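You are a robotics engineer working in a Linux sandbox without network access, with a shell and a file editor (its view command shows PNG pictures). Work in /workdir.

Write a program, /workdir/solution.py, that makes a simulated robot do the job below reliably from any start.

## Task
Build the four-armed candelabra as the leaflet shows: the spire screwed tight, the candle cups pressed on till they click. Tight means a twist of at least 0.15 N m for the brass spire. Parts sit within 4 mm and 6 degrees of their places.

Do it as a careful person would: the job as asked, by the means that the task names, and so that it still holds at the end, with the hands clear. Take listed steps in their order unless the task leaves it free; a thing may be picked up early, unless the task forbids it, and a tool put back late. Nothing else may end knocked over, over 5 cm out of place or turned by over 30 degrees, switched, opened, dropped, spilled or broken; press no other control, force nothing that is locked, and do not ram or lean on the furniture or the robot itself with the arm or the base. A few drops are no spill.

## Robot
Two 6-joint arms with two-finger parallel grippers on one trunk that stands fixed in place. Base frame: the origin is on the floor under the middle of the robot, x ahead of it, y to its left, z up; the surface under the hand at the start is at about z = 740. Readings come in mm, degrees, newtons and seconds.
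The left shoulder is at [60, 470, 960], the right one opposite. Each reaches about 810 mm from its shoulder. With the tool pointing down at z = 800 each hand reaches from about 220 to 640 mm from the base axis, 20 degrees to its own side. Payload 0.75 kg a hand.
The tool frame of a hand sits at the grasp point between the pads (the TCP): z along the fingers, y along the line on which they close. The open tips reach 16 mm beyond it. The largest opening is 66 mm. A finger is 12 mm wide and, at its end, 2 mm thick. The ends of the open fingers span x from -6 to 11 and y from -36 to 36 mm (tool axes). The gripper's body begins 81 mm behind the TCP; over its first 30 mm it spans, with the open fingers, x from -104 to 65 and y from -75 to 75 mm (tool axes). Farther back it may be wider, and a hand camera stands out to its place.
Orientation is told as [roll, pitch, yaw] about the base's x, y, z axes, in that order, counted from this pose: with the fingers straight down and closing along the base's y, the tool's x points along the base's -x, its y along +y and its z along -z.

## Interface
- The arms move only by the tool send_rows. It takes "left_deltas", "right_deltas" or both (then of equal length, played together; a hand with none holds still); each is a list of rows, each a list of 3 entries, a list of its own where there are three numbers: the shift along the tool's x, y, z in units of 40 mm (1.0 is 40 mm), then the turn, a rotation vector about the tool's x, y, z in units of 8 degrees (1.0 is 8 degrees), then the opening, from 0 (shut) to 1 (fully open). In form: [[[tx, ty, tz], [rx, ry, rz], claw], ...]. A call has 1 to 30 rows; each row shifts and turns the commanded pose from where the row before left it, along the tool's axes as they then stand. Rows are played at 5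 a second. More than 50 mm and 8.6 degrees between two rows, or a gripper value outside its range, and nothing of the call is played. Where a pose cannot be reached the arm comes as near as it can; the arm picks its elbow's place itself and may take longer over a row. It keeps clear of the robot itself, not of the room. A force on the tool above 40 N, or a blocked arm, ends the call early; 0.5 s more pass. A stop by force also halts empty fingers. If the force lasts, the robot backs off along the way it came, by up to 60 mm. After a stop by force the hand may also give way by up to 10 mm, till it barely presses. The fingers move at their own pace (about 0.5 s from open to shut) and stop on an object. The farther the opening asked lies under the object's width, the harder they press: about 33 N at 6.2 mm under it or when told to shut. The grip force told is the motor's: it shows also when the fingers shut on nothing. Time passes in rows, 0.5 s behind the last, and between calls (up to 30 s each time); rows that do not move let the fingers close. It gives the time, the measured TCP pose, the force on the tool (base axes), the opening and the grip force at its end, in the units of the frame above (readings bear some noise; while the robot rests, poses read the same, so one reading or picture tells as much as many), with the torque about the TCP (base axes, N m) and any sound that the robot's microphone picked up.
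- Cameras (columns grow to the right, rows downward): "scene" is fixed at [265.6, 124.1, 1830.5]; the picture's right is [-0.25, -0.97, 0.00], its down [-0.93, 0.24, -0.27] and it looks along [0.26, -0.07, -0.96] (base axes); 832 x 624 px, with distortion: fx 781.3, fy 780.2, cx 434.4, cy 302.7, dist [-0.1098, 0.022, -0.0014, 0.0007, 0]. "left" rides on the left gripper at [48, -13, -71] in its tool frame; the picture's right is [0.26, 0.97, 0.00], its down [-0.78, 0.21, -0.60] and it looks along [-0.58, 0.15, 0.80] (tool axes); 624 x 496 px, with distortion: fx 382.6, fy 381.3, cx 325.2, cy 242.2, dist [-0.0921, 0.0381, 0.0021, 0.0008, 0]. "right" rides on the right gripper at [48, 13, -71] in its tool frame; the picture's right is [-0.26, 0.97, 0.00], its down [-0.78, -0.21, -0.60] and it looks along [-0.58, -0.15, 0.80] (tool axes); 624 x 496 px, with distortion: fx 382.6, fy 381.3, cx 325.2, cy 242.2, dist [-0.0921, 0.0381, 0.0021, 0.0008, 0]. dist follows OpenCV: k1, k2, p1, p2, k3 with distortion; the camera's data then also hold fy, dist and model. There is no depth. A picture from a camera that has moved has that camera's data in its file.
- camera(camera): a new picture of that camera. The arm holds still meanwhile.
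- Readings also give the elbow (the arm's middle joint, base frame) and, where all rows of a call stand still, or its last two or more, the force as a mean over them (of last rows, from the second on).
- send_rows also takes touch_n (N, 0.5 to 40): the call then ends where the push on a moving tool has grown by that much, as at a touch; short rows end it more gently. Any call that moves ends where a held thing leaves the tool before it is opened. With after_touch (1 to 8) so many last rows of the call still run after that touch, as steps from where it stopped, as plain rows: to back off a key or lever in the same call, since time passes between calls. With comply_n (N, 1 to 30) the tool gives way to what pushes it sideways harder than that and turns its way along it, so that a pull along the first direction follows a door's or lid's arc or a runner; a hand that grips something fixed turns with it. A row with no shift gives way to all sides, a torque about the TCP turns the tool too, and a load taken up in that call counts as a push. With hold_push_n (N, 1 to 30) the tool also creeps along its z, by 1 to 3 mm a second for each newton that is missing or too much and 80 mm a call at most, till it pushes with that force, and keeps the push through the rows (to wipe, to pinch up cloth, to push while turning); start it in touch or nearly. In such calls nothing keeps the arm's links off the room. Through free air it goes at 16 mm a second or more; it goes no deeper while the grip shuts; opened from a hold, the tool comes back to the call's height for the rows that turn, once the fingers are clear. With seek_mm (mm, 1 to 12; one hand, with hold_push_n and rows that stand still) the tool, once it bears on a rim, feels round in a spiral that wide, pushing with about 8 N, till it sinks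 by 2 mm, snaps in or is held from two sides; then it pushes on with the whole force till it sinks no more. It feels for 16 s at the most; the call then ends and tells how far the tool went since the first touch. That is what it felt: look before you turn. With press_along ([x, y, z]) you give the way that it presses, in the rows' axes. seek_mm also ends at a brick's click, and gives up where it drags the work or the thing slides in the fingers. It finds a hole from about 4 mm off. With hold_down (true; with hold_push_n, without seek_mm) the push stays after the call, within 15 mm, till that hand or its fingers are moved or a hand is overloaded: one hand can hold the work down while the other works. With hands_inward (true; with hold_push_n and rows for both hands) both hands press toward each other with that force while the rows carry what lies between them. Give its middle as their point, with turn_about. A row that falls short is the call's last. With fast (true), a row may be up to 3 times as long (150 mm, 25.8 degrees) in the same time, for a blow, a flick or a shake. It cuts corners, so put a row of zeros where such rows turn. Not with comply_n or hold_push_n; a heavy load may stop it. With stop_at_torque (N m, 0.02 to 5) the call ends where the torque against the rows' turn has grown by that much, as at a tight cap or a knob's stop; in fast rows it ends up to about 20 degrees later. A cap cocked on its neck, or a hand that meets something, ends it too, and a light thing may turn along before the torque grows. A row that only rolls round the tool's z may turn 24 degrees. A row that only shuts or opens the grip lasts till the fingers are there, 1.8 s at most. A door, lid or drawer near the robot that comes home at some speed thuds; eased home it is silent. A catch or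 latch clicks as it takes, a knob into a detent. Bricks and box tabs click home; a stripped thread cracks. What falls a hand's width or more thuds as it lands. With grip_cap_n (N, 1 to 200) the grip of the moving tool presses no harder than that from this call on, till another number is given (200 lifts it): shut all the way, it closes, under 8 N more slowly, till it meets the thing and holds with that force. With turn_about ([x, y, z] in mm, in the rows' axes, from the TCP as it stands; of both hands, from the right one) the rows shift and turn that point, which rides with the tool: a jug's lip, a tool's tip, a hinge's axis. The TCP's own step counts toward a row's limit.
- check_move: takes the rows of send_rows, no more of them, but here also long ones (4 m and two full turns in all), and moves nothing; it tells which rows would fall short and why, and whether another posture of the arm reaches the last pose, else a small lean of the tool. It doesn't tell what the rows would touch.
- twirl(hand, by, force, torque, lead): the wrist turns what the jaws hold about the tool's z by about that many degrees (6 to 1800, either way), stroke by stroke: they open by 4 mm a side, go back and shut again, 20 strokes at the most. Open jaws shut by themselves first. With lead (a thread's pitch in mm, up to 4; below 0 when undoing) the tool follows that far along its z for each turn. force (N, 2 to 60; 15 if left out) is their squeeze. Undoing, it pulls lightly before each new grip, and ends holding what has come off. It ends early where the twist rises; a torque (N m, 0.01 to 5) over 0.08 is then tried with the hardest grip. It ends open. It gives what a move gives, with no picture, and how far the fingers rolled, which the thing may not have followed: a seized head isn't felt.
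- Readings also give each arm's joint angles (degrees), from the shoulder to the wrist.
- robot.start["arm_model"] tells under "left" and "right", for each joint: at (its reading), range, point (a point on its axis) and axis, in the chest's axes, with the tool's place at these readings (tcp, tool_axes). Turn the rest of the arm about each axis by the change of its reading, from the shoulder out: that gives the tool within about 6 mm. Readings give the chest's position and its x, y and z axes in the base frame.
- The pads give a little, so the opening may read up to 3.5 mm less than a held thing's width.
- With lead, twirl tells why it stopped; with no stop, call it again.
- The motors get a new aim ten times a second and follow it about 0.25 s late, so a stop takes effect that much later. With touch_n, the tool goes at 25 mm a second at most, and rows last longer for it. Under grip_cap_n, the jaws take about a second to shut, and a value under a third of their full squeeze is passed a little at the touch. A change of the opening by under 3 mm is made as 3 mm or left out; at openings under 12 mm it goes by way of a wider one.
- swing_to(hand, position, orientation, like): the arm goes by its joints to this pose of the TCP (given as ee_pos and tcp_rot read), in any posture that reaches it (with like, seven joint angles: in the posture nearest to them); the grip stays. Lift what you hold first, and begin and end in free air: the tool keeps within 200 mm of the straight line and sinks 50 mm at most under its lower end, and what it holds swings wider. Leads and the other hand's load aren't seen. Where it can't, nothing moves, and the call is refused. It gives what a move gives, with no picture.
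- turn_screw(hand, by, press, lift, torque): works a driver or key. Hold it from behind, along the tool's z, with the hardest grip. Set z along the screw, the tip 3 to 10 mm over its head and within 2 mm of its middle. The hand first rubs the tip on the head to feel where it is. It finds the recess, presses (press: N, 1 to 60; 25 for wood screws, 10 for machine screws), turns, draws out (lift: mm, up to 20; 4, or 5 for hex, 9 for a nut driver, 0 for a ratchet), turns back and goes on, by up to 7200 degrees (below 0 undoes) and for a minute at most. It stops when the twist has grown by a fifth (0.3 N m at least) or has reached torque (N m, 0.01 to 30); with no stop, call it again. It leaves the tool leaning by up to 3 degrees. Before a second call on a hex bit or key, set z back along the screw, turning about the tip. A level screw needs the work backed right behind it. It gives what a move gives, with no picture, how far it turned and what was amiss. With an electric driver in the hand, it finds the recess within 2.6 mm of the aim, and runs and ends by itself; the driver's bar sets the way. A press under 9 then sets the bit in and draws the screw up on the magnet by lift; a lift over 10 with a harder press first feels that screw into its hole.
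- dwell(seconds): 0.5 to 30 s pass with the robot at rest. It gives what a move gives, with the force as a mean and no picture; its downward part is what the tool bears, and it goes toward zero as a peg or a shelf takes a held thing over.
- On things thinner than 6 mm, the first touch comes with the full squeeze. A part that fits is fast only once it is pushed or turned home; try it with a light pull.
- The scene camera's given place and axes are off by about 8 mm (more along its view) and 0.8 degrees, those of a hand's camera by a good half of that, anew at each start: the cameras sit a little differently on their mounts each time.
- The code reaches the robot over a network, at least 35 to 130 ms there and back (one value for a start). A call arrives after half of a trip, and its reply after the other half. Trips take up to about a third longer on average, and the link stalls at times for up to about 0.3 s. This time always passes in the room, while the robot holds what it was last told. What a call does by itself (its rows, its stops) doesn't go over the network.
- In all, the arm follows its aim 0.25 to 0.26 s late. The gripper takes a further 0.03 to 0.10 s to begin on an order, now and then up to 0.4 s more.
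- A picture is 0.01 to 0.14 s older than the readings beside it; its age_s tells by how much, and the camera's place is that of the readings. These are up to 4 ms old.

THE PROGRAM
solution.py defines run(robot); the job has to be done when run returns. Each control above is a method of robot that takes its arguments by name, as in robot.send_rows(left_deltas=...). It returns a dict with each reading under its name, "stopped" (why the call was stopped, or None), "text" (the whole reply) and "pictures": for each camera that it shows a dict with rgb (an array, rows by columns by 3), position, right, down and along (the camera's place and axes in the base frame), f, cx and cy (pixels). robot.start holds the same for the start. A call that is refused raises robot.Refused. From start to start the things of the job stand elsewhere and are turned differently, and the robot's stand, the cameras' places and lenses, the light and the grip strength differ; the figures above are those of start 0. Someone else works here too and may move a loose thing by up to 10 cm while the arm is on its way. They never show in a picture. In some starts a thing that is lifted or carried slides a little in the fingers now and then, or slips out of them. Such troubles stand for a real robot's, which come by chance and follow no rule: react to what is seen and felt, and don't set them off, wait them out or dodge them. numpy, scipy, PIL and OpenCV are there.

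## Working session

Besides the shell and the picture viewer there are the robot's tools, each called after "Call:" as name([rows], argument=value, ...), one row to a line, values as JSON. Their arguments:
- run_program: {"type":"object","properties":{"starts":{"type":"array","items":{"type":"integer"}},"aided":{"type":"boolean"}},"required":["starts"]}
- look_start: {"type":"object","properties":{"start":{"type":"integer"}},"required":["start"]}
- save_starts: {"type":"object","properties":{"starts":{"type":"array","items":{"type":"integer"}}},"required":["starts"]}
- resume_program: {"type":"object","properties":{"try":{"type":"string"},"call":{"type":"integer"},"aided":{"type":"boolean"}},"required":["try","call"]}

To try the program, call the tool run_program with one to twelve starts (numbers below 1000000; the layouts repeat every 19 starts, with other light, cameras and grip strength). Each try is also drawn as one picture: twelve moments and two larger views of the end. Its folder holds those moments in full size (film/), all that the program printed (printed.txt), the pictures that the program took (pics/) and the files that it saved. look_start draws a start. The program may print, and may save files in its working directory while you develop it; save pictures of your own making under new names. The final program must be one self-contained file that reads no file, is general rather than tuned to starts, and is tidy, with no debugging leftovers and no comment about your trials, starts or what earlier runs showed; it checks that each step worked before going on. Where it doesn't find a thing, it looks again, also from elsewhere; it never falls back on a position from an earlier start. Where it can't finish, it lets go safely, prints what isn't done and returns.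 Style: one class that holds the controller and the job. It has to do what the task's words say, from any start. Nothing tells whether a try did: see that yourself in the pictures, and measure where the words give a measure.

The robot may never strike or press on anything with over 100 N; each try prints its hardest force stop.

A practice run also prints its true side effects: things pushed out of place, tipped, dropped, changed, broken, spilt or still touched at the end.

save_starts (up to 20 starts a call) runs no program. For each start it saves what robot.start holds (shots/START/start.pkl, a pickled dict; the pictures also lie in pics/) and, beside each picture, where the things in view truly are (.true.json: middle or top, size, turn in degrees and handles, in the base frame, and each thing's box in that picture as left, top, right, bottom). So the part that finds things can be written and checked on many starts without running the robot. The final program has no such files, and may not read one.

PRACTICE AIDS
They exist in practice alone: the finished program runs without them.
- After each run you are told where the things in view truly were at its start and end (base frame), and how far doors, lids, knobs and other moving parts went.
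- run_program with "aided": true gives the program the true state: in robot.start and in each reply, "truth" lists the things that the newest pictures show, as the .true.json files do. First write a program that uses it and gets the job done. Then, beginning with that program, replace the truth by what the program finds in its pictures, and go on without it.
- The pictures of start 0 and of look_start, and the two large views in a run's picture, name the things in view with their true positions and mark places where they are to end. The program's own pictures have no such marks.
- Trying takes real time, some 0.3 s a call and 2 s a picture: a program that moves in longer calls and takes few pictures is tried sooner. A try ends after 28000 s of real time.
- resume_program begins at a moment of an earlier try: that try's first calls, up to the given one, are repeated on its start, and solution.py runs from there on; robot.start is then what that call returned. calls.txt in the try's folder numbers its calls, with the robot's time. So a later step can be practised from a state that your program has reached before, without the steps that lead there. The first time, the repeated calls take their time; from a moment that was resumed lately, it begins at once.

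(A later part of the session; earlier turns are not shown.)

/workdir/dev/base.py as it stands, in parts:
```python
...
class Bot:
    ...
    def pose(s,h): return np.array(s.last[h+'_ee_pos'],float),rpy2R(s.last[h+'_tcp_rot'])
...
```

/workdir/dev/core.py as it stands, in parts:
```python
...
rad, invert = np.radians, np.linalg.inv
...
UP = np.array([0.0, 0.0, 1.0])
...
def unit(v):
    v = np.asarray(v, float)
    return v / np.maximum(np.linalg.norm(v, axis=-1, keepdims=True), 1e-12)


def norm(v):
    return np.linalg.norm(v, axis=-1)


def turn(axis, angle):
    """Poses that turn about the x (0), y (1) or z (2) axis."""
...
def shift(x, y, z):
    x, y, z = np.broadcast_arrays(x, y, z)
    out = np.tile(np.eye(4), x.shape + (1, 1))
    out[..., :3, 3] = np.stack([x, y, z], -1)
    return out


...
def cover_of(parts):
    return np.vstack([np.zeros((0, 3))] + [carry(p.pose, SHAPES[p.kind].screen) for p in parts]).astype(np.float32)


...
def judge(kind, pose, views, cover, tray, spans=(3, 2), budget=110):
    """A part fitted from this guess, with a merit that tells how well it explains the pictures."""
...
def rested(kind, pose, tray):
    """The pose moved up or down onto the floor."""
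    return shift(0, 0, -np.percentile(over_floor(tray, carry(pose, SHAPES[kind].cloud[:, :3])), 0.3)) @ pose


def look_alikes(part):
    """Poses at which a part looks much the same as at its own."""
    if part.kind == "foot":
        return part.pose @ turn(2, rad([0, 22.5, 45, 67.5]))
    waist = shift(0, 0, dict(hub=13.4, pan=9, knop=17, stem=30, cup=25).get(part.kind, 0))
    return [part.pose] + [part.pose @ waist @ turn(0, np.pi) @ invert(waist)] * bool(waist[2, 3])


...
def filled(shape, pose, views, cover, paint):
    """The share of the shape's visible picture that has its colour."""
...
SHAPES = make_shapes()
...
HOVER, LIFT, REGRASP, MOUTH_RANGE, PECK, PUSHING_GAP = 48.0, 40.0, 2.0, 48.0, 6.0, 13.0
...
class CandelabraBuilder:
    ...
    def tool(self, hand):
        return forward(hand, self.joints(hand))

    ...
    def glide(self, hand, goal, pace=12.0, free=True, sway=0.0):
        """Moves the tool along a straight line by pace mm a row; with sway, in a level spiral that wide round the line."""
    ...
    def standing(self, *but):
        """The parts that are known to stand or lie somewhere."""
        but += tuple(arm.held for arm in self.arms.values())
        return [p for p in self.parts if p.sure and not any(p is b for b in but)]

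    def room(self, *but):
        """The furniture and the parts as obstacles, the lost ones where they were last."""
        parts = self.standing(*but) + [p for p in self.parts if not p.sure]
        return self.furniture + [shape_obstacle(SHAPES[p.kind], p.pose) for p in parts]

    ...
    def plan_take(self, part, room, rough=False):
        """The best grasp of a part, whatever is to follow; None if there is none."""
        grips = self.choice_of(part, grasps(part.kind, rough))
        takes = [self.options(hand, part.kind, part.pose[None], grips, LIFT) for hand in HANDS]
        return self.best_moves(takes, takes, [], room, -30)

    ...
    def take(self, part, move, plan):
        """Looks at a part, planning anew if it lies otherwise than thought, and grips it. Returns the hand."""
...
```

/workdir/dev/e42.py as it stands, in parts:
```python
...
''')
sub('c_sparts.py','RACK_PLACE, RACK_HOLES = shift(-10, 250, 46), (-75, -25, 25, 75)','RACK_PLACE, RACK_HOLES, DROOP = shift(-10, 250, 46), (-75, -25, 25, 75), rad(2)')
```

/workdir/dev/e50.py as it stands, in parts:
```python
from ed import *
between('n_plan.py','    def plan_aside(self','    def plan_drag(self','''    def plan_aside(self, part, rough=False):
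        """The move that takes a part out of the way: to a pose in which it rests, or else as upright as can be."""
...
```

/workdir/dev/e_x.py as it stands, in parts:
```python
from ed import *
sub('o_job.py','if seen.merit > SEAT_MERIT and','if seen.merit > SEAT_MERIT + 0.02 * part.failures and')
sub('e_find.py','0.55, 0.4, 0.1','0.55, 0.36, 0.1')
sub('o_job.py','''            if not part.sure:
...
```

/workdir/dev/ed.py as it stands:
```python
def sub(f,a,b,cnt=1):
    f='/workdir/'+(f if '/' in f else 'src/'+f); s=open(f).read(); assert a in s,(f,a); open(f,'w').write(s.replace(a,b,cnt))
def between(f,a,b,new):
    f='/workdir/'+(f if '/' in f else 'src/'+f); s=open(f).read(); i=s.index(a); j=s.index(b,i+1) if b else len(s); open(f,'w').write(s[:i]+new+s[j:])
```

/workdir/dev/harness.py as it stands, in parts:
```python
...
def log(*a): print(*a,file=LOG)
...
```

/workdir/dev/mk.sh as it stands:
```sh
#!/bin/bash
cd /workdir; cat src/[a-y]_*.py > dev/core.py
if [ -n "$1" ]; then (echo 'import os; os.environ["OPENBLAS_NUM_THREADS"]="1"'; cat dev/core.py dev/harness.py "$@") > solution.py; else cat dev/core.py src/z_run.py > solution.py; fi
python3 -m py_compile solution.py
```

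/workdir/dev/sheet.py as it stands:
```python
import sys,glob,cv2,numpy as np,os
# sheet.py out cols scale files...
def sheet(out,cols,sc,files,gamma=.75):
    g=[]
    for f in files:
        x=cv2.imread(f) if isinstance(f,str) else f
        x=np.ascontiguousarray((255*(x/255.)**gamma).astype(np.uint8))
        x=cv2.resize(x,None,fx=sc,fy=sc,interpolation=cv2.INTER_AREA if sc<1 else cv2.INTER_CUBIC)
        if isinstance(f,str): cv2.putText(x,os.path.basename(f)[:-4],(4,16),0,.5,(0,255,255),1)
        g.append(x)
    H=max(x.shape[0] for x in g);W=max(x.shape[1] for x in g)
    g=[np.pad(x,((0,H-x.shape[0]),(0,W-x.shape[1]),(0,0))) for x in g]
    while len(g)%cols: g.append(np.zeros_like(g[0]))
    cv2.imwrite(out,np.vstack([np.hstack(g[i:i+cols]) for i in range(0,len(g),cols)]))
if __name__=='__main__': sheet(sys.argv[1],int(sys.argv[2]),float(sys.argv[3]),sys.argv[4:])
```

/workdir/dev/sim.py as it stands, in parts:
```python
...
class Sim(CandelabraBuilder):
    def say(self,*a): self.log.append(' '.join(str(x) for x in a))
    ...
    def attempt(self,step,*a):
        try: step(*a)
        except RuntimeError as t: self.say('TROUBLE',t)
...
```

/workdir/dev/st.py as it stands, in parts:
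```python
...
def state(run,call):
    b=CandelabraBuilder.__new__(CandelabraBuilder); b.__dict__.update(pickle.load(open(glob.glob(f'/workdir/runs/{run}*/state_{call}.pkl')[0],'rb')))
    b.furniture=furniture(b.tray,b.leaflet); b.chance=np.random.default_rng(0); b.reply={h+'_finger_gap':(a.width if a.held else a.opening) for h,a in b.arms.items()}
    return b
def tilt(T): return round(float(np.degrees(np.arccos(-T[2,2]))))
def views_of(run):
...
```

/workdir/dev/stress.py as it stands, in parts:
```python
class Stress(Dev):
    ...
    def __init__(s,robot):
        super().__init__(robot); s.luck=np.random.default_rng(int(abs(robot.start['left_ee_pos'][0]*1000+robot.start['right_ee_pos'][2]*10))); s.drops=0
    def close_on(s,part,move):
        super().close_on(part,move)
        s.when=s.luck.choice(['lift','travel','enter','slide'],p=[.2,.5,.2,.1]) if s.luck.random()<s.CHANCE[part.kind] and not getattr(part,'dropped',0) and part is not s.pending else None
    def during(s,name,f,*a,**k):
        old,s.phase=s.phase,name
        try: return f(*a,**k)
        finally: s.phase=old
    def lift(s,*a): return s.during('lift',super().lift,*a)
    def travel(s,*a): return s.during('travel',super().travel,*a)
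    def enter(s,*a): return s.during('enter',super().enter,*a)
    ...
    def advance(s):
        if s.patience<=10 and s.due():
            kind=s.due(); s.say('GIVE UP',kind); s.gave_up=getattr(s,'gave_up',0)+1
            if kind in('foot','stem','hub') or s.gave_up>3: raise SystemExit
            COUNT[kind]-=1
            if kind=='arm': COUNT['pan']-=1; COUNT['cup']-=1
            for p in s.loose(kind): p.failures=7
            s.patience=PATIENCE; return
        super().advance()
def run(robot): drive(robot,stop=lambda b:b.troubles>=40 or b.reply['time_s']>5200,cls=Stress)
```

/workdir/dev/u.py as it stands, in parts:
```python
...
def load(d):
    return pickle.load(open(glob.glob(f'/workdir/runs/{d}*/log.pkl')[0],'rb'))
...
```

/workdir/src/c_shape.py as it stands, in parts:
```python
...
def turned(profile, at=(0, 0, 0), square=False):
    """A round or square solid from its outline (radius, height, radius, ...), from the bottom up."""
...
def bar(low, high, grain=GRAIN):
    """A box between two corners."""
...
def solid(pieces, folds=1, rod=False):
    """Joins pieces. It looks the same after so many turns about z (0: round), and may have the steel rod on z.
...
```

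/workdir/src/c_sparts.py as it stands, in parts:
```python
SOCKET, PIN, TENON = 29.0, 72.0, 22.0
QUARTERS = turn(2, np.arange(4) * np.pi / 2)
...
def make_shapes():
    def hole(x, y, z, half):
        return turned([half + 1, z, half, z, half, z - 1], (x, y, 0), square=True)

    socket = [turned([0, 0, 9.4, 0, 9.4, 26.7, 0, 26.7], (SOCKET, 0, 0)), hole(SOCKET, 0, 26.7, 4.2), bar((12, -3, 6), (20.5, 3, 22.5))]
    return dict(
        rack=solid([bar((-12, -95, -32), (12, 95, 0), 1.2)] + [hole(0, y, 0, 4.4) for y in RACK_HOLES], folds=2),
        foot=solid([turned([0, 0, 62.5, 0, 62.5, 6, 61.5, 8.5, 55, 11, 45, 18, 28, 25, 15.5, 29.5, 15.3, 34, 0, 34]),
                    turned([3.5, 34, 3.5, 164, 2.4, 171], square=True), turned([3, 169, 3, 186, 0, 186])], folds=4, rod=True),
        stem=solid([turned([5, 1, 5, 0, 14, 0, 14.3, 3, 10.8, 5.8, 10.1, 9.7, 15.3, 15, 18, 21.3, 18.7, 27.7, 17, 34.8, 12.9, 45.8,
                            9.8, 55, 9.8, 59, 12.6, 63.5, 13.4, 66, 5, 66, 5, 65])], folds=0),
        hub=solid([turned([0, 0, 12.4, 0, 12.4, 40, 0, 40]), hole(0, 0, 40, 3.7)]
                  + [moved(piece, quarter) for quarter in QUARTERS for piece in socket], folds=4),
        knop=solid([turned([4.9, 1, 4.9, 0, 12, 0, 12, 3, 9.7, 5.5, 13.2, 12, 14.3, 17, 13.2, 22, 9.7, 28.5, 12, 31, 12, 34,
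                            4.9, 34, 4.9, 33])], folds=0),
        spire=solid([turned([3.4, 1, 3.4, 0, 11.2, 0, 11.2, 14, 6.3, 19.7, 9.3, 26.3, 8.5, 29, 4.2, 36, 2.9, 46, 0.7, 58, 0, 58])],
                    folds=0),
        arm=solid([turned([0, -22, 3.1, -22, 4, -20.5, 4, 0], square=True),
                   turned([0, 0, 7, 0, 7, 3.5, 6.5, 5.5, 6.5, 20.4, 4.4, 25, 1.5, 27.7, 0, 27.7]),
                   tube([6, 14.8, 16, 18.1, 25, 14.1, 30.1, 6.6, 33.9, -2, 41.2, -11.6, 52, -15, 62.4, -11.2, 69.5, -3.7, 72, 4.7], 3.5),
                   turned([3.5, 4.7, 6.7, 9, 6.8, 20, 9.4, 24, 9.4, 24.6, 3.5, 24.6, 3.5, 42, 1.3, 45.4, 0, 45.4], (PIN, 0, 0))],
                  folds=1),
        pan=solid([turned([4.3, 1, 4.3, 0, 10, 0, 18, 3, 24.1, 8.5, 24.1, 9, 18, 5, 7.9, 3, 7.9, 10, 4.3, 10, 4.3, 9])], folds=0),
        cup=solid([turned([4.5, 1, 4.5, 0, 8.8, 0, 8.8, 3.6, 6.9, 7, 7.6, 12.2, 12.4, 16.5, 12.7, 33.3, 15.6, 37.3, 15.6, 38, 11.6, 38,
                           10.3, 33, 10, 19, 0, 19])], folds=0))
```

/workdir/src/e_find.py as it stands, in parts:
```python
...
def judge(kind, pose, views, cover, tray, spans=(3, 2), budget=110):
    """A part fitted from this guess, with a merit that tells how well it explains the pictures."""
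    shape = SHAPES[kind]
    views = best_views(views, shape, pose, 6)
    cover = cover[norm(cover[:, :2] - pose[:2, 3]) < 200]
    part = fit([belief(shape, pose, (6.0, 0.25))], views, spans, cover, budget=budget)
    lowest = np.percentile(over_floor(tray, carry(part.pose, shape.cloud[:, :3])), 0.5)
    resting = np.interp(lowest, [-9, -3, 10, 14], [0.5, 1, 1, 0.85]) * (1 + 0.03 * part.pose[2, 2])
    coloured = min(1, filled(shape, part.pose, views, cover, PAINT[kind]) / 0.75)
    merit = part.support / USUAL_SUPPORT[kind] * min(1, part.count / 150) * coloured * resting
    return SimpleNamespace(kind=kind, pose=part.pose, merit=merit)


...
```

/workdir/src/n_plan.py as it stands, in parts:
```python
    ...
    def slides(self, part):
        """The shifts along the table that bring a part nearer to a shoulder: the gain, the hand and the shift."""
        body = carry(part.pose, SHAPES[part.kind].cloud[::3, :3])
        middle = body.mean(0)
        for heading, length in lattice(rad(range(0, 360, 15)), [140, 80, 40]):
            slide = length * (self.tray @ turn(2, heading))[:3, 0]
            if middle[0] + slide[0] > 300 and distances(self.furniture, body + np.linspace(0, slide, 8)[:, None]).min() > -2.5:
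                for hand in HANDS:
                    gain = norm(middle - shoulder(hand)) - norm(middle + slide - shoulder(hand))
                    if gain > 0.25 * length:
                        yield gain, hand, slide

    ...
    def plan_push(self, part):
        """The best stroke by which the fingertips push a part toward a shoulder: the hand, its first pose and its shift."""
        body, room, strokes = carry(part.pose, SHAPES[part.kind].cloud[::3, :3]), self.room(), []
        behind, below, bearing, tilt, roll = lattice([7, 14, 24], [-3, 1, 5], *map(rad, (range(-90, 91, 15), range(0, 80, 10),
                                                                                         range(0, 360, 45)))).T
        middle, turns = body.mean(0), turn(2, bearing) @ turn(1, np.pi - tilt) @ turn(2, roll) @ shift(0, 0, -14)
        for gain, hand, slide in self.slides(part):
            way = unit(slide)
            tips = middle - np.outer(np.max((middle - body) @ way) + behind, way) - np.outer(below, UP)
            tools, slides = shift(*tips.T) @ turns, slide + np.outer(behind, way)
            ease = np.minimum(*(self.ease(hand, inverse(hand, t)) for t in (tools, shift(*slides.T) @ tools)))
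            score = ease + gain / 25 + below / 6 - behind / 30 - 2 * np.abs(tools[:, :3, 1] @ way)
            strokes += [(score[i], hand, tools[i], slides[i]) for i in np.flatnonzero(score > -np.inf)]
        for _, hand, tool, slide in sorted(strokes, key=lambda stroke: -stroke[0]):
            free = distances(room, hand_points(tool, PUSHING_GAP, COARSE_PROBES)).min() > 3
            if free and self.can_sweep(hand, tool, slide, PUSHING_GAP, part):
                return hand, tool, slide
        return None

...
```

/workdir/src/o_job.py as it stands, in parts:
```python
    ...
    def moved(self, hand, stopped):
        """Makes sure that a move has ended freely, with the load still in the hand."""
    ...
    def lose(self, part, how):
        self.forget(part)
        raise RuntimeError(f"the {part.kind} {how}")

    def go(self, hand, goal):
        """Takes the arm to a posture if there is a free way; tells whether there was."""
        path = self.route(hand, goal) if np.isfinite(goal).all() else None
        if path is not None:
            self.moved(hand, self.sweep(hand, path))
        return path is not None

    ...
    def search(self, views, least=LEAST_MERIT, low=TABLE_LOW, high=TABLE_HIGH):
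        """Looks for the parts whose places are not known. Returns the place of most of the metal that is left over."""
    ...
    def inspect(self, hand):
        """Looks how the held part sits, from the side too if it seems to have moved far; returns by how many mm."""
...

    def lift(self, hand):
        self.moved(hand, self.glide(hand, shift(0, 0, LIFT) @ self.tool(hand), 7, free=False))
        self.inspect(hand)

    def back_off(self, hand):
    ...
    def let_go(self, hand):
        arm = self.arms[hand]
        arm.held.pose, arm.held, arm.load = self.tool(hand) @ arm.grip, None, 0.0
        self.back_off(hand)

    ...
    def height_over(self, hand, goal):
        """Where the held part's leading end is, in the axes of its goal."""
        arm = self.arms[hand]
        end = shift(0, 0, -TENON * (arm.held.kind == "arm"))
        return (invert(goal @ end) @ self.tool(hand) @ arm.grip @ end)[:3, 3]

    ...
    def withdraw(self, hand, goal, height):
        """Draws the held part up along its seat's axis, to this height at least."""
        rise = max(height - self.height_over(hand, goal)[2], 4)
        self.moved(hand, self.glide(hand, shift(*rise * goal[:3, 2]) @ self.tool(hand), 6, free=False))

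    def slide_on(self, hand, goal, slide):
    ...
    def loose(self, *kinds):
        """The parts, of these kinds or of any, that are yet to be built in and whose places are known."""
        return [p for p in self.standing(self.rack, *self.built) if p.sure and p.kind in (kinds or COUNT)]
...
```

View /workdir/view/f.png

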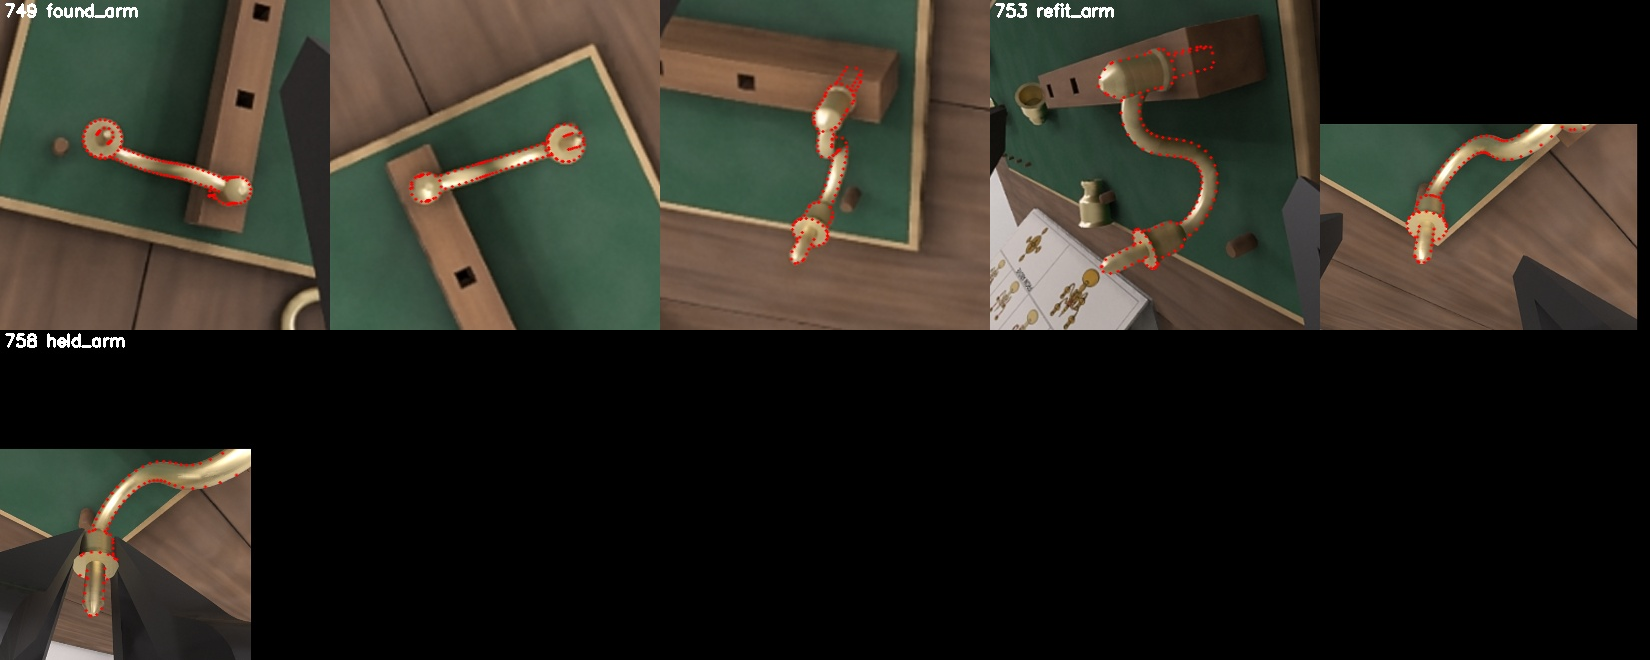

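```bash
cd /workdir/dev; cat > j2.py <<'EOF'
from u import *
import re
rows=[];wd=[]
for f in sorted(glob.glob('/workdir/runs/0[34]*/log.txt')):
    d=f[:-8]
    if int(d.split('/')[-1][:3])<35: continue
    try: L=pickle.load(open(d+'/log.pkl','rb'))
    except Exception: continue
    C={c[0]:c for c in L['calls']}; ks=sorted(C); take=None
    for l in open(f):
        m=re.match(r'\[(\d+)\] take (\w+) \[(.*?)\] (\w+) tilt (\d+) at \[(.*?)\]',l)
        if m: take=m
        g=re.match(r'\[(\d+)\]   gripped',l)
        if g and take and take[2]!='foot':
            n=int(g[1]); h=take[4]
            if n+1 not in C: continue
            a,b=C[n][3],C[n+1][3]; dz=np.array(b[h+'_ee_pos'])-a[h+'_ee_pos']; pos=np.fromstring(take[3],sep=' '); at=np.fromstring(take[6],sep=' ')
            rows.append((d[-12:],n,take[2],take[2]=='arm' and pos[2]>775 and abs(pos[0]-515)<25,at[0]>40,dz.round(1),b[h+'_wrist_force']))
for r in rows:
    if r[5][2]<33 or norm(r[5][:2])>8: print(r)
for rack in (0,1):
  for pin in (0,1):
    z=np.array([r[5][2] for r in rows if r[2]=='arm' and r[3]==rack and r[4]==pin]); print('rack',rack,'pin',pin,len(z),np.percentile(z,[0,5,50,100]))
z=np.array([r[5][2] for r in rows if r[2]!='arm']); print(len(z),np.percentile(z,[0,1,5,50,100]))
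EOF
python j2.py
```

```text
('/037_start87', 545, 'spire', False, np.False_, array([-0.2,  0.1, -0.2]), [3.3, -1.4, 2.4])
('/038_start92', 847, 'pan', False, np.False_, array([ 0.4, -3.2, 22.5]), [1.5, 1.0, 1.1])
('039_start106', 478, 'spire', False, np.False_, array([-0.1, -0.1,  0. ]), [3.2, 1.3, 1.7])
('040_start200', 756, 'arm', np.True_, np.True_, array([-8.4,  4.8,  5.5]), [16.6, -9.8, -21.8])
('040_start200', 873, 'arm', np.False_, np.True_, array([ 0.5, -0.9, 30. ]), [-1.8, -0.3, 0.4])
rack 0 pin 0 21 [34.4 36.  39.6 43.7]
rack 0 pin 1 184 [30.  37.8 39.7 44.7]
rack 1 pin 0 33 [36.7 37.1 39.2 41.6]
rack 1 pin 1 120 [ 5.5 37.8 39.5 43.4]
777 [-0.2 35.8 38.  40.8 48.5]
```

```bash
cd /workdir/dev; cat > e51.py <<'EOF'
from ed import *
sub('c_sparts.py','''    def hole(x, y, z, half):
        return turned([half + 1, z, half, z, half, z - 1], (x, y, 0), square=True)

    socket = [turned([0, 0, 9.4, 0, 9.4, 26.7, 0, 26.7], (SOCKET, 0, 0)), hole(SOCKET, 0, 26.7, 4.2), bar((12, -3, 6), (20.5, 3, 22.5))]
''','''    def hole(x, y, z, half):
        return turned([half + 1, z, half, z, half, z - 1], (x, y, 0), square=True)

    def bush(x, radius, height, half):
        return [turned([0, 0, radius, 0, radius, height, 0, height], (x, 0, 0)), hole(x, 0, height, half),
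                moved(hole(x, 0, 0, half), turn(0, np.pi))]

    socket = bush(SOCKET, 9.4, 26.7, 4.2) + [bar((12, -3, 6), (20.5, 3, 22.5))]
''')
sub('c_sparts.py','''        hub=solid([turned([0, 0, 12.4, 0, 12.4, 40, 0, 40]), hole(0, 0, 40, 3.7)]
                  + [moved(piece, quarter) for quarter in QUARTERS for piece in socket], folds=4),''','''        hub=solid(bush(0, 12.4, 40, 3.7) + [moved(piece, quarter) for quarter in QUARTERS for piece in socket], folds=4),''')
sub('o_job.py','''    def lift(self, hand):
        self.moved(hand, self.glide(hand, shift(0, 0, LIFT) @ self.tool(hand), 7, free=False))
        self.inspect(hand)
''','''    def draw(self, hand, way, pace):
        """Draws the held part along this way. Where it jams, it is put back and let go."""
        part, start = self.arms[hand].held, self.tool(hand)
        self.moved(hand, self.glide(hand, shift(*way) @ start, pace, free=False))
        if (self.tool(hand) - start)[:3, 3] @ unit(way) < norm(way) / 2 - 4:
            self.moved(hand, self.glide(hand, start, free=False))
            self.let_go(hand)
            self.lose(part, "has jammed")

    def lift(self, hand):
        self.draw(hand, LIFT * UP, 7)
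        self.inspect(hand)
''')
sub('o_job.py','''        rise = max(height - self.height_over(hand, goal)[2], 4)
        self.moved(hand, self.glide(hand, shift(*rise * goal[:3, 2]) @ self.tool(hand), 6, free=False))
''','''        self.draw(hand, max(height - self.height_over(hand, goal)[2], 4) * goal[:3, 2], 6)
''')
EOF
cp -r ../src src_bak4; python e51.py; bash mk.sh; cat st.py; cat ../src/c_shape.py
```

```text
from u import *
def state(run,call):
    b=CandelabraBuilder.__new__(CandelabraBuilder); b.__dict__.update(pickle.load(open(glob.glob(f'/workdir/runs/{run}*/state_{call}.pkl')[0],'rb')))
    b.furniture=furniture(b.tray,b.leaflet); b.chance=np.random.default_rng(0); b.reply={h+'_finger_gap':(a.width if a.held else a.opening) for h,a in b.arms.items()}
    return b
def tilt(T): return round(float(np.degrees(np.arccos(-T[2,2]))))
def views_of(run):
    L=load(run); d=glob.glob(f'/workdir/runs/{run}*')[0]
    fs=sorted(glob.glob(d+'/pics/*.png'),key=lambda f:int(f.split('/')[-1].split('_')[0])); fs=[f for f in fs if not f.split('/')[-1].startswith('000_')]
    js={}
    for f in fs: js.setdefault(f.split('_')[-1][:-4],[]).append((f,np.array(json.load(open(f[:-4]+'.json'))['position'])))
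    b=CandelabraBuilder.__new__(CandelabraBuilder); b.arms=L['arms']; b.scene_errors=L['scene']; b.casts=L['casts']
    V={v.ncall:v for v in L['views']}; cur={c:0 for c in js}
    for v in L['views']:
        c=v.camera
        while norm(js[c][cur[c]][1]-v.told[:3,3])>0.05: cur[c]+=1
        v.file=js[c][cur[c]][0]; cur[c]+=1
    def get(n):
        v=copy(V[n]); v.rgb=cv2.imread(v.file)[...,::-1].copy(); v.maps=[]; return b.locate(v)
    return get,list(V)
def ov(v,items,centre,radius,size=400):
    c,d=project(v,centre[None]); r=min(radius*v.lens[0,0]/max(d[0],30),330); s=size/2/r; M=np.array([[s,0,size/2-s*c[0,0]],[0,s,size/2-s*c[0,1]]])
    im=cv2.warpAffine(np.ascontiguousarray(v.rgb[...,::-1]),M,(size,size),flags=cv2.INTER_CUBIC)
    for (sh,T),col in zip(items,((0,0,255),(255,255,0),(0,255,0))):
        P,A,O=outline(sh,carry(invert(T),v.pose[None,:3,3])[0],int(150*max(1,sh.reach/radius)**1.5)); P=carry(T,P)
        if len(P):
            for p in project(v,P[in_sight(v,P)])[0]@M[:,:2].T+M[:,2]: cv2.circle(im,(int(p[0]*16),int(p[1]*16)),14,col,-1,cv2.LINE_AA,4)
    return im
def show(ims,n=4):
    ims=list(ims)
    while len(ims)%n: ims.append(ims[0]*0)
    cv2.imwrite('/workdir/view/f.png',np.vstack([np.hstack(ims[i:i+n]) for i in range(0,len(ims),n)]))
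def sd(a,b): d=step_between(a,b); return f'{d[:3]}{np.degrees(d[3:])}'


# ---------------------------------------------------------------- shapes of the parts

GRAIN = 0.9


def lattice(*axes):
    return np.stack(np.meshgrid(*axes, indexing="ij"), -1).reshape(-1, len(axes))


def skin(rings, square=False, grain=GRAIN):
    """Surface points and normals of rings: centre (3), axis (3), radius, radial and axial normal."""
    count = 4 * (1.7 * rings[:, 6] / grain + 1).astype(int)
    angle = np.concatenate([2 * np.pi * (np.arange(n) + 0.5) / n for n in count])[:, None]
    rings = np.repeat(rings, count, 0)
    spoke = out = np.cos(angle) * np.cross([0, 1, 0], rings[:, 3:6]) + np.sin(angle) * [0, 1, 0]
    if square:
        spoke = spoke / np.abs(spoke).max(1, keepdims=True)
        out = np.trunc(spoke)
    return rings[:, :3] + rings[:, 6:7] * spoke, rings[:, 7:8] * out + rings[:, 8:9] * rings[:, 3:6]


def turned(profile, at=(0, 0, 0), square=False):
    """A round or square solid from its outline (radius, height, radius, ...), from the bottom up."""
    def rings_of(places, normals):
        return np.c_[np.outer(places[:, 1], UP) + at, np.tile(UP, (len(places), 1)), places[:, 0], normals]

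    profile = np.reshape(profile, (-1, 2)).astype(float)
    sides = np.diff(profile, axis=0)
    outward = unit(sides) @ [[0, -1], [1, 0]]
    count = (norm(sides) / GRAIN).astype(int) + 1
    places = np.concatenate([np.linspace(a, a + d, 2 * n + 1)[1::2] for a, d, n in zip(profile, sides, count)])
    rings = rings_of(places, np.repeat(outward, count, 0))
    convex = np.sum(sides[1:] * outward[:-1], 1) < 0
    corners, before = skin(rings_of(profile[1:-1], outward[:-1])[convex], square)
    creases = [np.c_[corners, before, skin(rings_of(profile[1:-1], outward[1:])[convex], square)[1]]]
    walls = rings[rings[:, 7] > 0.2]
    for x, y in [(1, 1), (1, -1), (-1, 1), (-1, -1)] * square:
        faces = [np.outer(walls[:, 7], way) + np.outer(walls[:, 8], UP) for way in ([x, 0, 0], [0, y, 0])]
        creases.append(np.hstack([walls[:, :3] + np.outer(walls[:, 6], [x, y, 0])] + faces))
    return SimpleNamespace(skin=np.hstack(skin(rings, square)), creases=np.vstack(creases),
                           rings=walls[:0] if square else walls)


def tube(path, radius):
    """A bent rod through these (x, z) points."""
    path = np.insert(np.reshape(path, (-1, 2)), 1, 0, axis=1).astype(float)
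    along = np.r_[0, np.cumsum(norm(np.diff(path, axis=0)))]
    curve, marks = CubicSpline(along, path), np.arange(0, along[-1], GRAIN)
    rings = np.c_[curve(marks), unit(curve(marks, 1)), np.tile([radius, 1, 0], (len(marks), 1))]
    return SimpleNamespace(skin=np.hstack(skin(rings)), creases=np.zeros((0, 9)), rings=rings)


def bar(low, high, grain=GRAIN):
    """A box between two corners."""
    points = lattice(*[np.linspace(a, b, int((b - a) / grain) + 2) for a, b in zip(low, high)])
    out = (points == high).astype(float) - (points == low)
    faces = np.abs(out).sum(1)
    edges = out[faces == 2]
    first = edges * (np.abs(edges).cumsum(1) == 1)
    return SimpleNamespace(skin=np.c_[points, unit(out)][faces > 0], rings=np.zeros((0, 9)),
                           creases=np.c_[points[faces == 2], first, edges - first])


def moved(piece, pose):
    def move(table):
        turned_columns = [table[:, i:i + 3] @ pose[:3, :3].T for i in range(3, min(table.shape[1], 9), 3)]
        return np.hstack([carry(pose, table[:, :3])] + turned_columns)
    return SimpleNamespace(skin=move(piece.skin), creases=move(piece.creases),
                           rings=np.c_[move(piece.rings[:, :6]), piece.rings[:, 6:]])


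def cropped(piece, centre, radius):
    return SimpleNamespace(**{key: table[norm(table[:, :3] - centre) < radius] for key, table in vars(piece).items()})


def thinned(points, spacing):
    return points[np.sort(np.unique(np.floor(points[:, :3] / spacing) @ [1e8, 1e4, 1], return_index=True)[1])]


def solid(pieces, folds=1, rod=False):
    """Joins pieces. It looks the same after so many turns about z (0: round), and may have the steel rod on z.

    The core lies just under the skin and tells what the solid hides."""
    shape = SimpleNamespace(**{key: np.vstack([getattr(p, key) for p in pieces]) for key in ("skin", "creases", "rings")},
                            folds=folds, rod=rod)
    shape.core = thinned(shape.skin[:, :3] - 1.3 * shape.skin[:, 3:], 0.9).astype(np.float32)
    shape.cloud, shape.screen = thinned(shape.skin, 2.5), thinned(shape.core, 2.0)
    shape.inner = (shape.cloud[:, :3] - 2 * shape.cloud[:, 3:])[::len(shape.cloud) // 120 + 1]
    low, high = shape.cloud[:, :3].min(0), shape.cloud[:, :3].max(0)
    shape.middle = (low + high) / 2
    shape.reach = norm(shape.cloud[:, :3] - shape.middle).max()
    return shape
```

```bash
cd /workdir/dev; python - <<'EOF'
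from ed import *
sub('o_job.py','< norm(way) / 2 - 4:','< norm(way) - 14:')
EOF
bash mk.sh; cat > z14.py <<'EOF'
from st import *
import re
get,keys=views_of('040_start204')
def both(b,pose,vs,cover):
    out=[]
    for T in look_alikes(SimpleNamespace(kind='hub',pose=pose)):
        r=judge('hub',T,vs,cover,b.tray,(3,2,1.5),220); sh=SHAPES['hub']; out.append(f'{r.merit:.2f} lean {180-tilt(r.pose)} fill {filled(sh,r.pose,vs,cover,1):.2f}')
    return out
b=state('040_start204',151); p=b.loose('hub')[0]
for ks in ([k for k in keys if 133<k<152],[k for k in keys if 232<k<241],[k for k in keys if 232<k<243],[k for k in keys if 242<k<248],[k for k in keys if 242<k<251]):
    vs=[get(k) for k in ks]; print(ks,both(b,p.pose,vs,cover_of(b.standing(p)) if ks[0]<200 else cover_of([])))
for run in ('039_start96','039_start97','039_start99','039_start100','040_start202','040_start203'):
    get,keys=views_of(run); b=state(run,45); p=b.loose('hub')[0]
    print(run,both(b,p.pose,[get(k) for k in keys if k<46],cover_of(b.standing(p))))
    L=open(glob.glob(f'/workdir/runs/{run}/log.txt')[0]).read()
    n=int(re.search(r'\[(\d+)\] take hub',L)[1]); m=re.search(r'\[(\d+)\]   refit hub.*',L); print('   ',m[0][:50],both(b,p.pose,[get(k) for k in keys if n<k<=int(m[1])],cover_of([])))
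EOF
python z14.py
```

```text
[136, 138, 140, 144, 146, 148, 150] ['0.82 lean 33 fill 0.98', '0.88 lean 147 fill 0.98']
[237, 240] ['0.71 lean 36 fill 0.90', '0.75 lean 144 fill 0.95']
[237, 240, 242] ['0.63 lean 36 fill 0.91', '0.69 lean 144 fill 0.96']
[244, 247] ['0.77 lean 37 fill 0.98', '0.79 lean 144 fill 0.99']
[244, 247, 250] ['0.73 lean 36 fill 0.97', '0.76 lean 144 fill 0.99']Traceback (most recent call last):
  File "/workdir/dev/z14.py", line 13, in <module>
    get,keys=views_of(run); b=state(run,45); p=b.loose('hub')[0]
                              ~~~~~^^^^^^^^
  File "/workdir/dev/st.py", line 3, in state
    b=CandelabraBuilder.__new__(CandelabraBuilder); b.__dict__.update(pickle.load(open(glob.glob(f'/workdir/runs/{run}*/state_{call}.pkl')[0],'rb')))
                                                                                       ~~~~~~~~~~~~~~~~~~~~~~~~~~~~~~~~~~~~~~~~~~~~~~~~~~~^^^
IndexError: list index out of range
```

```bash
cd /workdir/dev; python - <<'EOF'
from ed import *
sub('e_find.py','(1 + 0.03 * part.pose[2, 2])','(1 + 0.03 * part.pose[2, 2] ** 9)')
sub('dev/z14.py',"b=state(run,45)","b=state(run,min(int(f.split('_')[-1][:-4]) for f in glob.glob(f'/workdir/runs/{run}/state_*')))")
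EOF
bash mk.sh; python z14.py; ls ../runs/040_start205/state_* | tr '\n' ' ' | sed 's/..\/runs\/040_start205\/state_//g'
```

```text
[136, 138, 140, 144, 146, 148, 150] ['0.80 lean 33 fill 0.98', '0.89 lean 147 fill 0.98']
[237, 240] ['0.69 lean 36 fill 0.90', '0.76 lean 144 fill 0.95']
[237, 240, 242] ['0.62 lean 36 fill 0.91', '0.70 lean 144 fill 0.96']
[244, 247] ['0.76 lean 37 fill 0.98', '0.81 lean 144 fill 0.99']
[244, 247, 250] ['0.72 lean 36 fill 0.97', '0.78 lean 144 fill 0.99']
039_start96 ['1.24 lean 1 fill 0.99', '0.51 lean 179 fill 0.98']
    [144]   refit hub [0.82, 0.84, 0.31, 0.71] [-0.1   ['0.82 lean 1 fill 0.98', '0.31 lean 179 fill 0.93']
039_start97 ['0.92 lean 17 fill 0.99', '0.37 lean 163 fill 0.98']
    [107]   refit hub [0.64, 0.64, 0.23, 0.53] [ 0.8 - ['0.62 lean 17 fill 0.98', '0.23 lean 163 fill 0.96']
039_start99 ['1.07 lean 0 fill 0.99', '0.44 lean 180 fill 0.98']
    [143]   refit hub [0.94, 0.93, 0.33, 0.71] [-0.1   ['0.94 lean 0 fill 0.98', '0.35 lean 180 fill 0.95']
039_start100 ['0.87 lean 1 fill 0.99', '0.37 lean 180 fill 0.98']
    [110]   refit hub [0.94, 0.96, 0.36, 0.75] [-1.7   ['0.92 lean 0 fill 0.96', '0.35 lean 180 fill 0.94']
040_start202 ['1.01 lean 0 fill 0.99', '0.42 lean 180 fill 0.98']
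    [162]   refit hub [0.78, 0.77, 0.29, 0.66] [1.3 0. ['0.78 lean 0 fill 0.97', '0.28 lean 180 fill 0.92']
040_start203 ['1.02 lean 1 fill 0.99', '0.42 lean 179 fill 0.98']
    [109]   refit hub [0.78, 0.75, 0.29, 0.6] [-0.1  0 ['0.78 lean 0 fill 0.97', '0.28 lean 180 fill 0.92']
102.pkl 1029.pkl 104.pkl 1064.pkl 1098.pkl 1109.pkl 1116.pkl 1127.pkl 1146.pkl 115.pkl 1156.pkl 1185.pkl 1187.pkl 1199.pkl 1220.pkl 1222.pkl 1234.pkl 1253.pkl 1263.pkl 1287.pkl 1289.pkl 1303.pkl 1323.pkl 1325.pkl 1326.pkl 1328.pkl 135.pkl 137.pkl 149.pkl 173.pkl 175.pkl 186.pkl 193.pkl 205.pkl 213.pkl 227.pkl 376.pkl 381.pkl 393.pkl 422.pkl 45.pkl 458.pkl 498.pkl 500.pkl 513.pkl 520.pkl 535.pkl 565.pkl 579.pkl 581.pkl 592.pkl 615.pkl 628.pkl 66.pkl 667.pkl 669.pkl 680.pkl 708.pkl 722.pkl 758.pkl 773.pkl 775.pkl 78.pkl 785.pkl 786.pkl 805.pkl 809.pkl 817.pkl 836.pkl 846.pkl 871.pkl 873.pkl 884.pkl 885.pkl 958.pkl 969.pkl 991.pkl 993.pkl 
```

```bash
cd /workdir/dev; cat > z15.py <<'EOF'
from sim import *
for xy,lean,yaw in ((None,0,0),((330,200),146,30),((300,-160),180,0),((470,-60),146,200),((560,40),146,100),((300,-200),90,50)):
    b=state('040_start204',151); b.__class__=Sim; b.log=[]
    p=b.loose('hub')[0]; p.failures=1
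    if xy: 
        b.parts=[q for q in b.parts if q is p or q.kind=='rack' or any(q is r for r in b.built) or norm(q.pose[:2,3]-xy)>110]
        p.pose=rested('hub',shift(*xy,750)@turn(2,rad(yaw))@turn(0,rad(lean))@turn(2,rad(45*(lean!=90))),b.tray)
    else: p.pose=look_alikes(p)[1]
    t=time.time()
    for k in range(10):
        n=len(b.built); b.attempt(b.advance)
        if not p.sure: b.say('lean',180-tilt(p.pose)); break
        if len(b.built)>n: break
    print(xy,lean,f'{time.time()-t:.0f}s',' '.join(b.log),flush=True)
EOF
cat > z16.py <<'EOF'
from sim import *
b=state('040_start205',958); b.__class__=Sim; b.log=[]
p=min(b.loose('pan'),key=lambda p:p.pose[0,3]); print(p.pose[:3,3],180-tilt(p.pose),b.built[0].pose[:3,3],[ (q.kind,q.pose[:3,3].round()) for q in b.built if q.kind=='pan'])
for x in (218,235,255):
    row=[]
    for y in range(-200,201,40):
        p.pose=rested('pan',shift(x,y,750),b.tray)
        if norm(p.pose[:2,3]-b.built[0].pose[:2,3])<86: row.append('#'); continue
        row.append('F' if b.plan_take(p,b.room(p)) else 'r' if b.plan_take(p,b.room(p),True) else '.')
    print(x,' '.join(row),flush=True)
EOF
(python z15.py > z15.txt 2>&1 &); python z16.py; sleep 30; cat z15.txt
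```

```text
[219.6 -67.7 757. ] 177 [326.9   6.  738.6] [('pan', array([365., 100., 888.])), ('pan', array([421., -32., 888.]))]
218 F F r . . . . . F F F
235 F F F . . . . . F F F
255 F F F . # # # . F F F
None 0 10s arm:l-0.3 >(512,225U) arm:l-0.3 >(511,275U) hub:l-2.5 >(339,315) lean 50
(330, 200) 146 2s hub:l-1.1 >(343,293) lean 50
(300, -160) 180 2s hub:r-2.1 >(530,-4) lean 50
(470, -60) 146 2s hub:l-1.0 >(331,315) lean 50
(560, 40) 146 2s hub:l-2.0 >(343,313) lean 50
(300, -200) 90 0s hub:r0.6 |
```

```bash
cd /workdir/dev; python - <<'EOF'
from ed import *
sub('n_plan.py','if middle[0] + slide[0] > 300 and distances','if middle[0] + slide[0] > min(300, middle[0] - 5) and distances')
sub('n_plan.py','(range(-90, 91, 15), range(0, 80, 10),','(range(-135, 136, 15), range(0, 80, 10),')
EOF
bash mk.sh; cat > z17.py <<'EOF'
from sim import *
run,call,kind=sys.argv[1],int(sys.argv[2]),sys.argv[3]
b=state(run,call); b.__class__=Sim; b.log=[]
p=min(b.loose('pan'),key=lambda p:p.pose[0,3]); p.kind=kind; f=b.built[0].pose[:2,3]; print(f)
for x,y in ((218,-68),(218,0),(218,70),(240,-50),(240,60)):
    p.pose=rested(kind,shift(x,y,750)@turn(0,rad(78*(kind=='cup'))),b.tray); t=time.time()
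    if b.plan_take(p,b.room(p),True): print(x,y,'take'); continue
    s=b.plan_push(p); print(x,y,s and (s[0],tilt(s[1]),s[1][:3,2],s[2]),f'{time.time()-t:.0f}s',flush=True)
EOF
(timeout 280 python z17.py 040_start205 958 pan > z17a.txt 2>&1 &); timeout 280 python z17.py 039_start109 750 cup; sleep 5; cat z17a.txt
```

```text
[322.4   2.8]
218 -68 None 67s
218 0 None 79s
218 70 None 78s
[326.9   6. ]
218 -68 None 59s
218 0 None 65s
218 70 None 57s
240 -50 None 64s
```

```bash
cd /workdir/dev; pkill -f z17.py; python - <<'EOF'
from ed import *
sub('n_plan.py','if middle[0] + slide[0] > min(300, middle[0] - 5) and distances','if middle[0] + slide[0] > 300 and distances')
sub('n_plan.py','(range(-135, 136, 15), range(0, 80, 10),','(range(-90, 91, 15), range(0, 80, 10),')
sub('dev/stress.py',"s.drops=0\n","""s.drops=0
        s.CHANCE=dict(foot=0,stem=.6,hub=.8,knop=.4,spire=.5,arm=.4,pan=0,cup=0) if s.luck.random()<.4 else dict(foot=0,stem=0,hub=0,knop=0,spire=0,arm=.08,pan=.6,cup=.45)
        s.say('PROFILE',s.CHANCE['hub'])
    def glide(s,hand,goal,*a,**k):
        part=s.arms[hand].held
        if s.phase=='lift' and part and part.kind=='arm' and part.pose[2,2]>.99 and not s.jammed and s.CHANCE['hub']:
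            s.jammed=True; s.when=None; s.say('JAM'); goal=shift(0,0,5)@s.tool(hand)
        return super().glide(hand,goal,*a,**k)
    jammed=False
""")
sub('dev/stress.py',"p=[.2,.5,.2,.1]","p=[.05,.6,.25,.1]")
sub('dev/stress.py',"('foot','stem','hub') or","('foot','stem','hub','arm') or")
sub('dev/stress.py',"b.reply['time_s']>5200","time.time()-b.t0>3500")
EOF
cd ..; diff -r dev/src_bak4 src; bash dev/mk.sh dev/stress.py
```

```text
diff -r dev/src_bak4/c_sparts.py src/c_sparts.py
19c19,23
<     socket = [turned([0, 0, 9.4, 0, 9.4, 26.7, 0, 26.7], (SOCKET, 0, 0)), hole(SOCKET, 0, 26.7, 4.2), bar((12, -3, 6), (20.5, 3, 22.5))]
---
>     def bush(x, radius, height, half):
>         return [turned([0, 0, radius, 0, radius, height, 0, height], (x, 0, 0)), hole(x, 0, height, half),
>                 moved(hole(x, 0, 0, half), turn(0, np.pi))]
> 
>     socket = bush(SOCKET, 9.4, 26.7, 4.2) + [bar((12, -3, 6), (20.5, 3, 22.5))]
26,27c30
<         hub=solid([turned([0, 0, 12.4, 0, 12.4, 40, 0, 40]), hole(0, 0, 40, 3.7)]
<                   + [moved(piece, quarter) for quarter in QUARTERS for piece in socket], folds=4),
---
>         hub=solid(bush(0, 12.4, 40, 3.7) + [moved(piece, quarter) for quarter in QUARTERS for piece in socket], folds=4),
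diff -r dev/src_bak4/e_find.py src/e_find.py
170c170
<     resting = np.interp(lowest, [-9, -3, 10, 14], [0.5, 1, 1, 0.85]) * (1 + 0.03 * part.pose[2, 2])
---
>     resting = np.interp(lowest, [-9, -3, 10, 14], [0.5, 1, 1, 0.85]) * (1 + 0.03 * part.pose[2, 2] ** 9)
diff -r dev/src_bak4/o_job.py src/o_job.py
260a261,269
>     def draw(self, hand, way, pace):
>         """Draws the held part along this way. Where it jams, it is put back and let go."""
>         part, start = self.arms[hand].held, self.tool(hand)
>         self.moved(hand, self.glide(hand, shift(*way) @ start, pace, free=False))
>         if (self.tool(hand) - start)[:3, 3] @ unit(way) < norm(way) - 14:
>             self.moved(hand, self.glide(hand, start, free=False))
>             self.let_go(hand)
>             self.lose(part, "has jammed")
> 
262c271
<         self.moved(hand, self.glide(hand, shift(0, 0, LIFT) @ self.tool(hand), 7, free=False))
---
>         self.draw(hand, LIFT * UP, 7)
421,422c430
<         rise = max(height - self.height_over(hand, goal)[2], 4)
<         self.moved(hand, self.glide(hand, shift(*rise * goal[:3, 2]) @ self.tool(hand), 6, free=False))
---
>         self.draw(hand, max(height - self.height_over(hand, goal)[2], 4) * goal[:3, 2], 6)
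```

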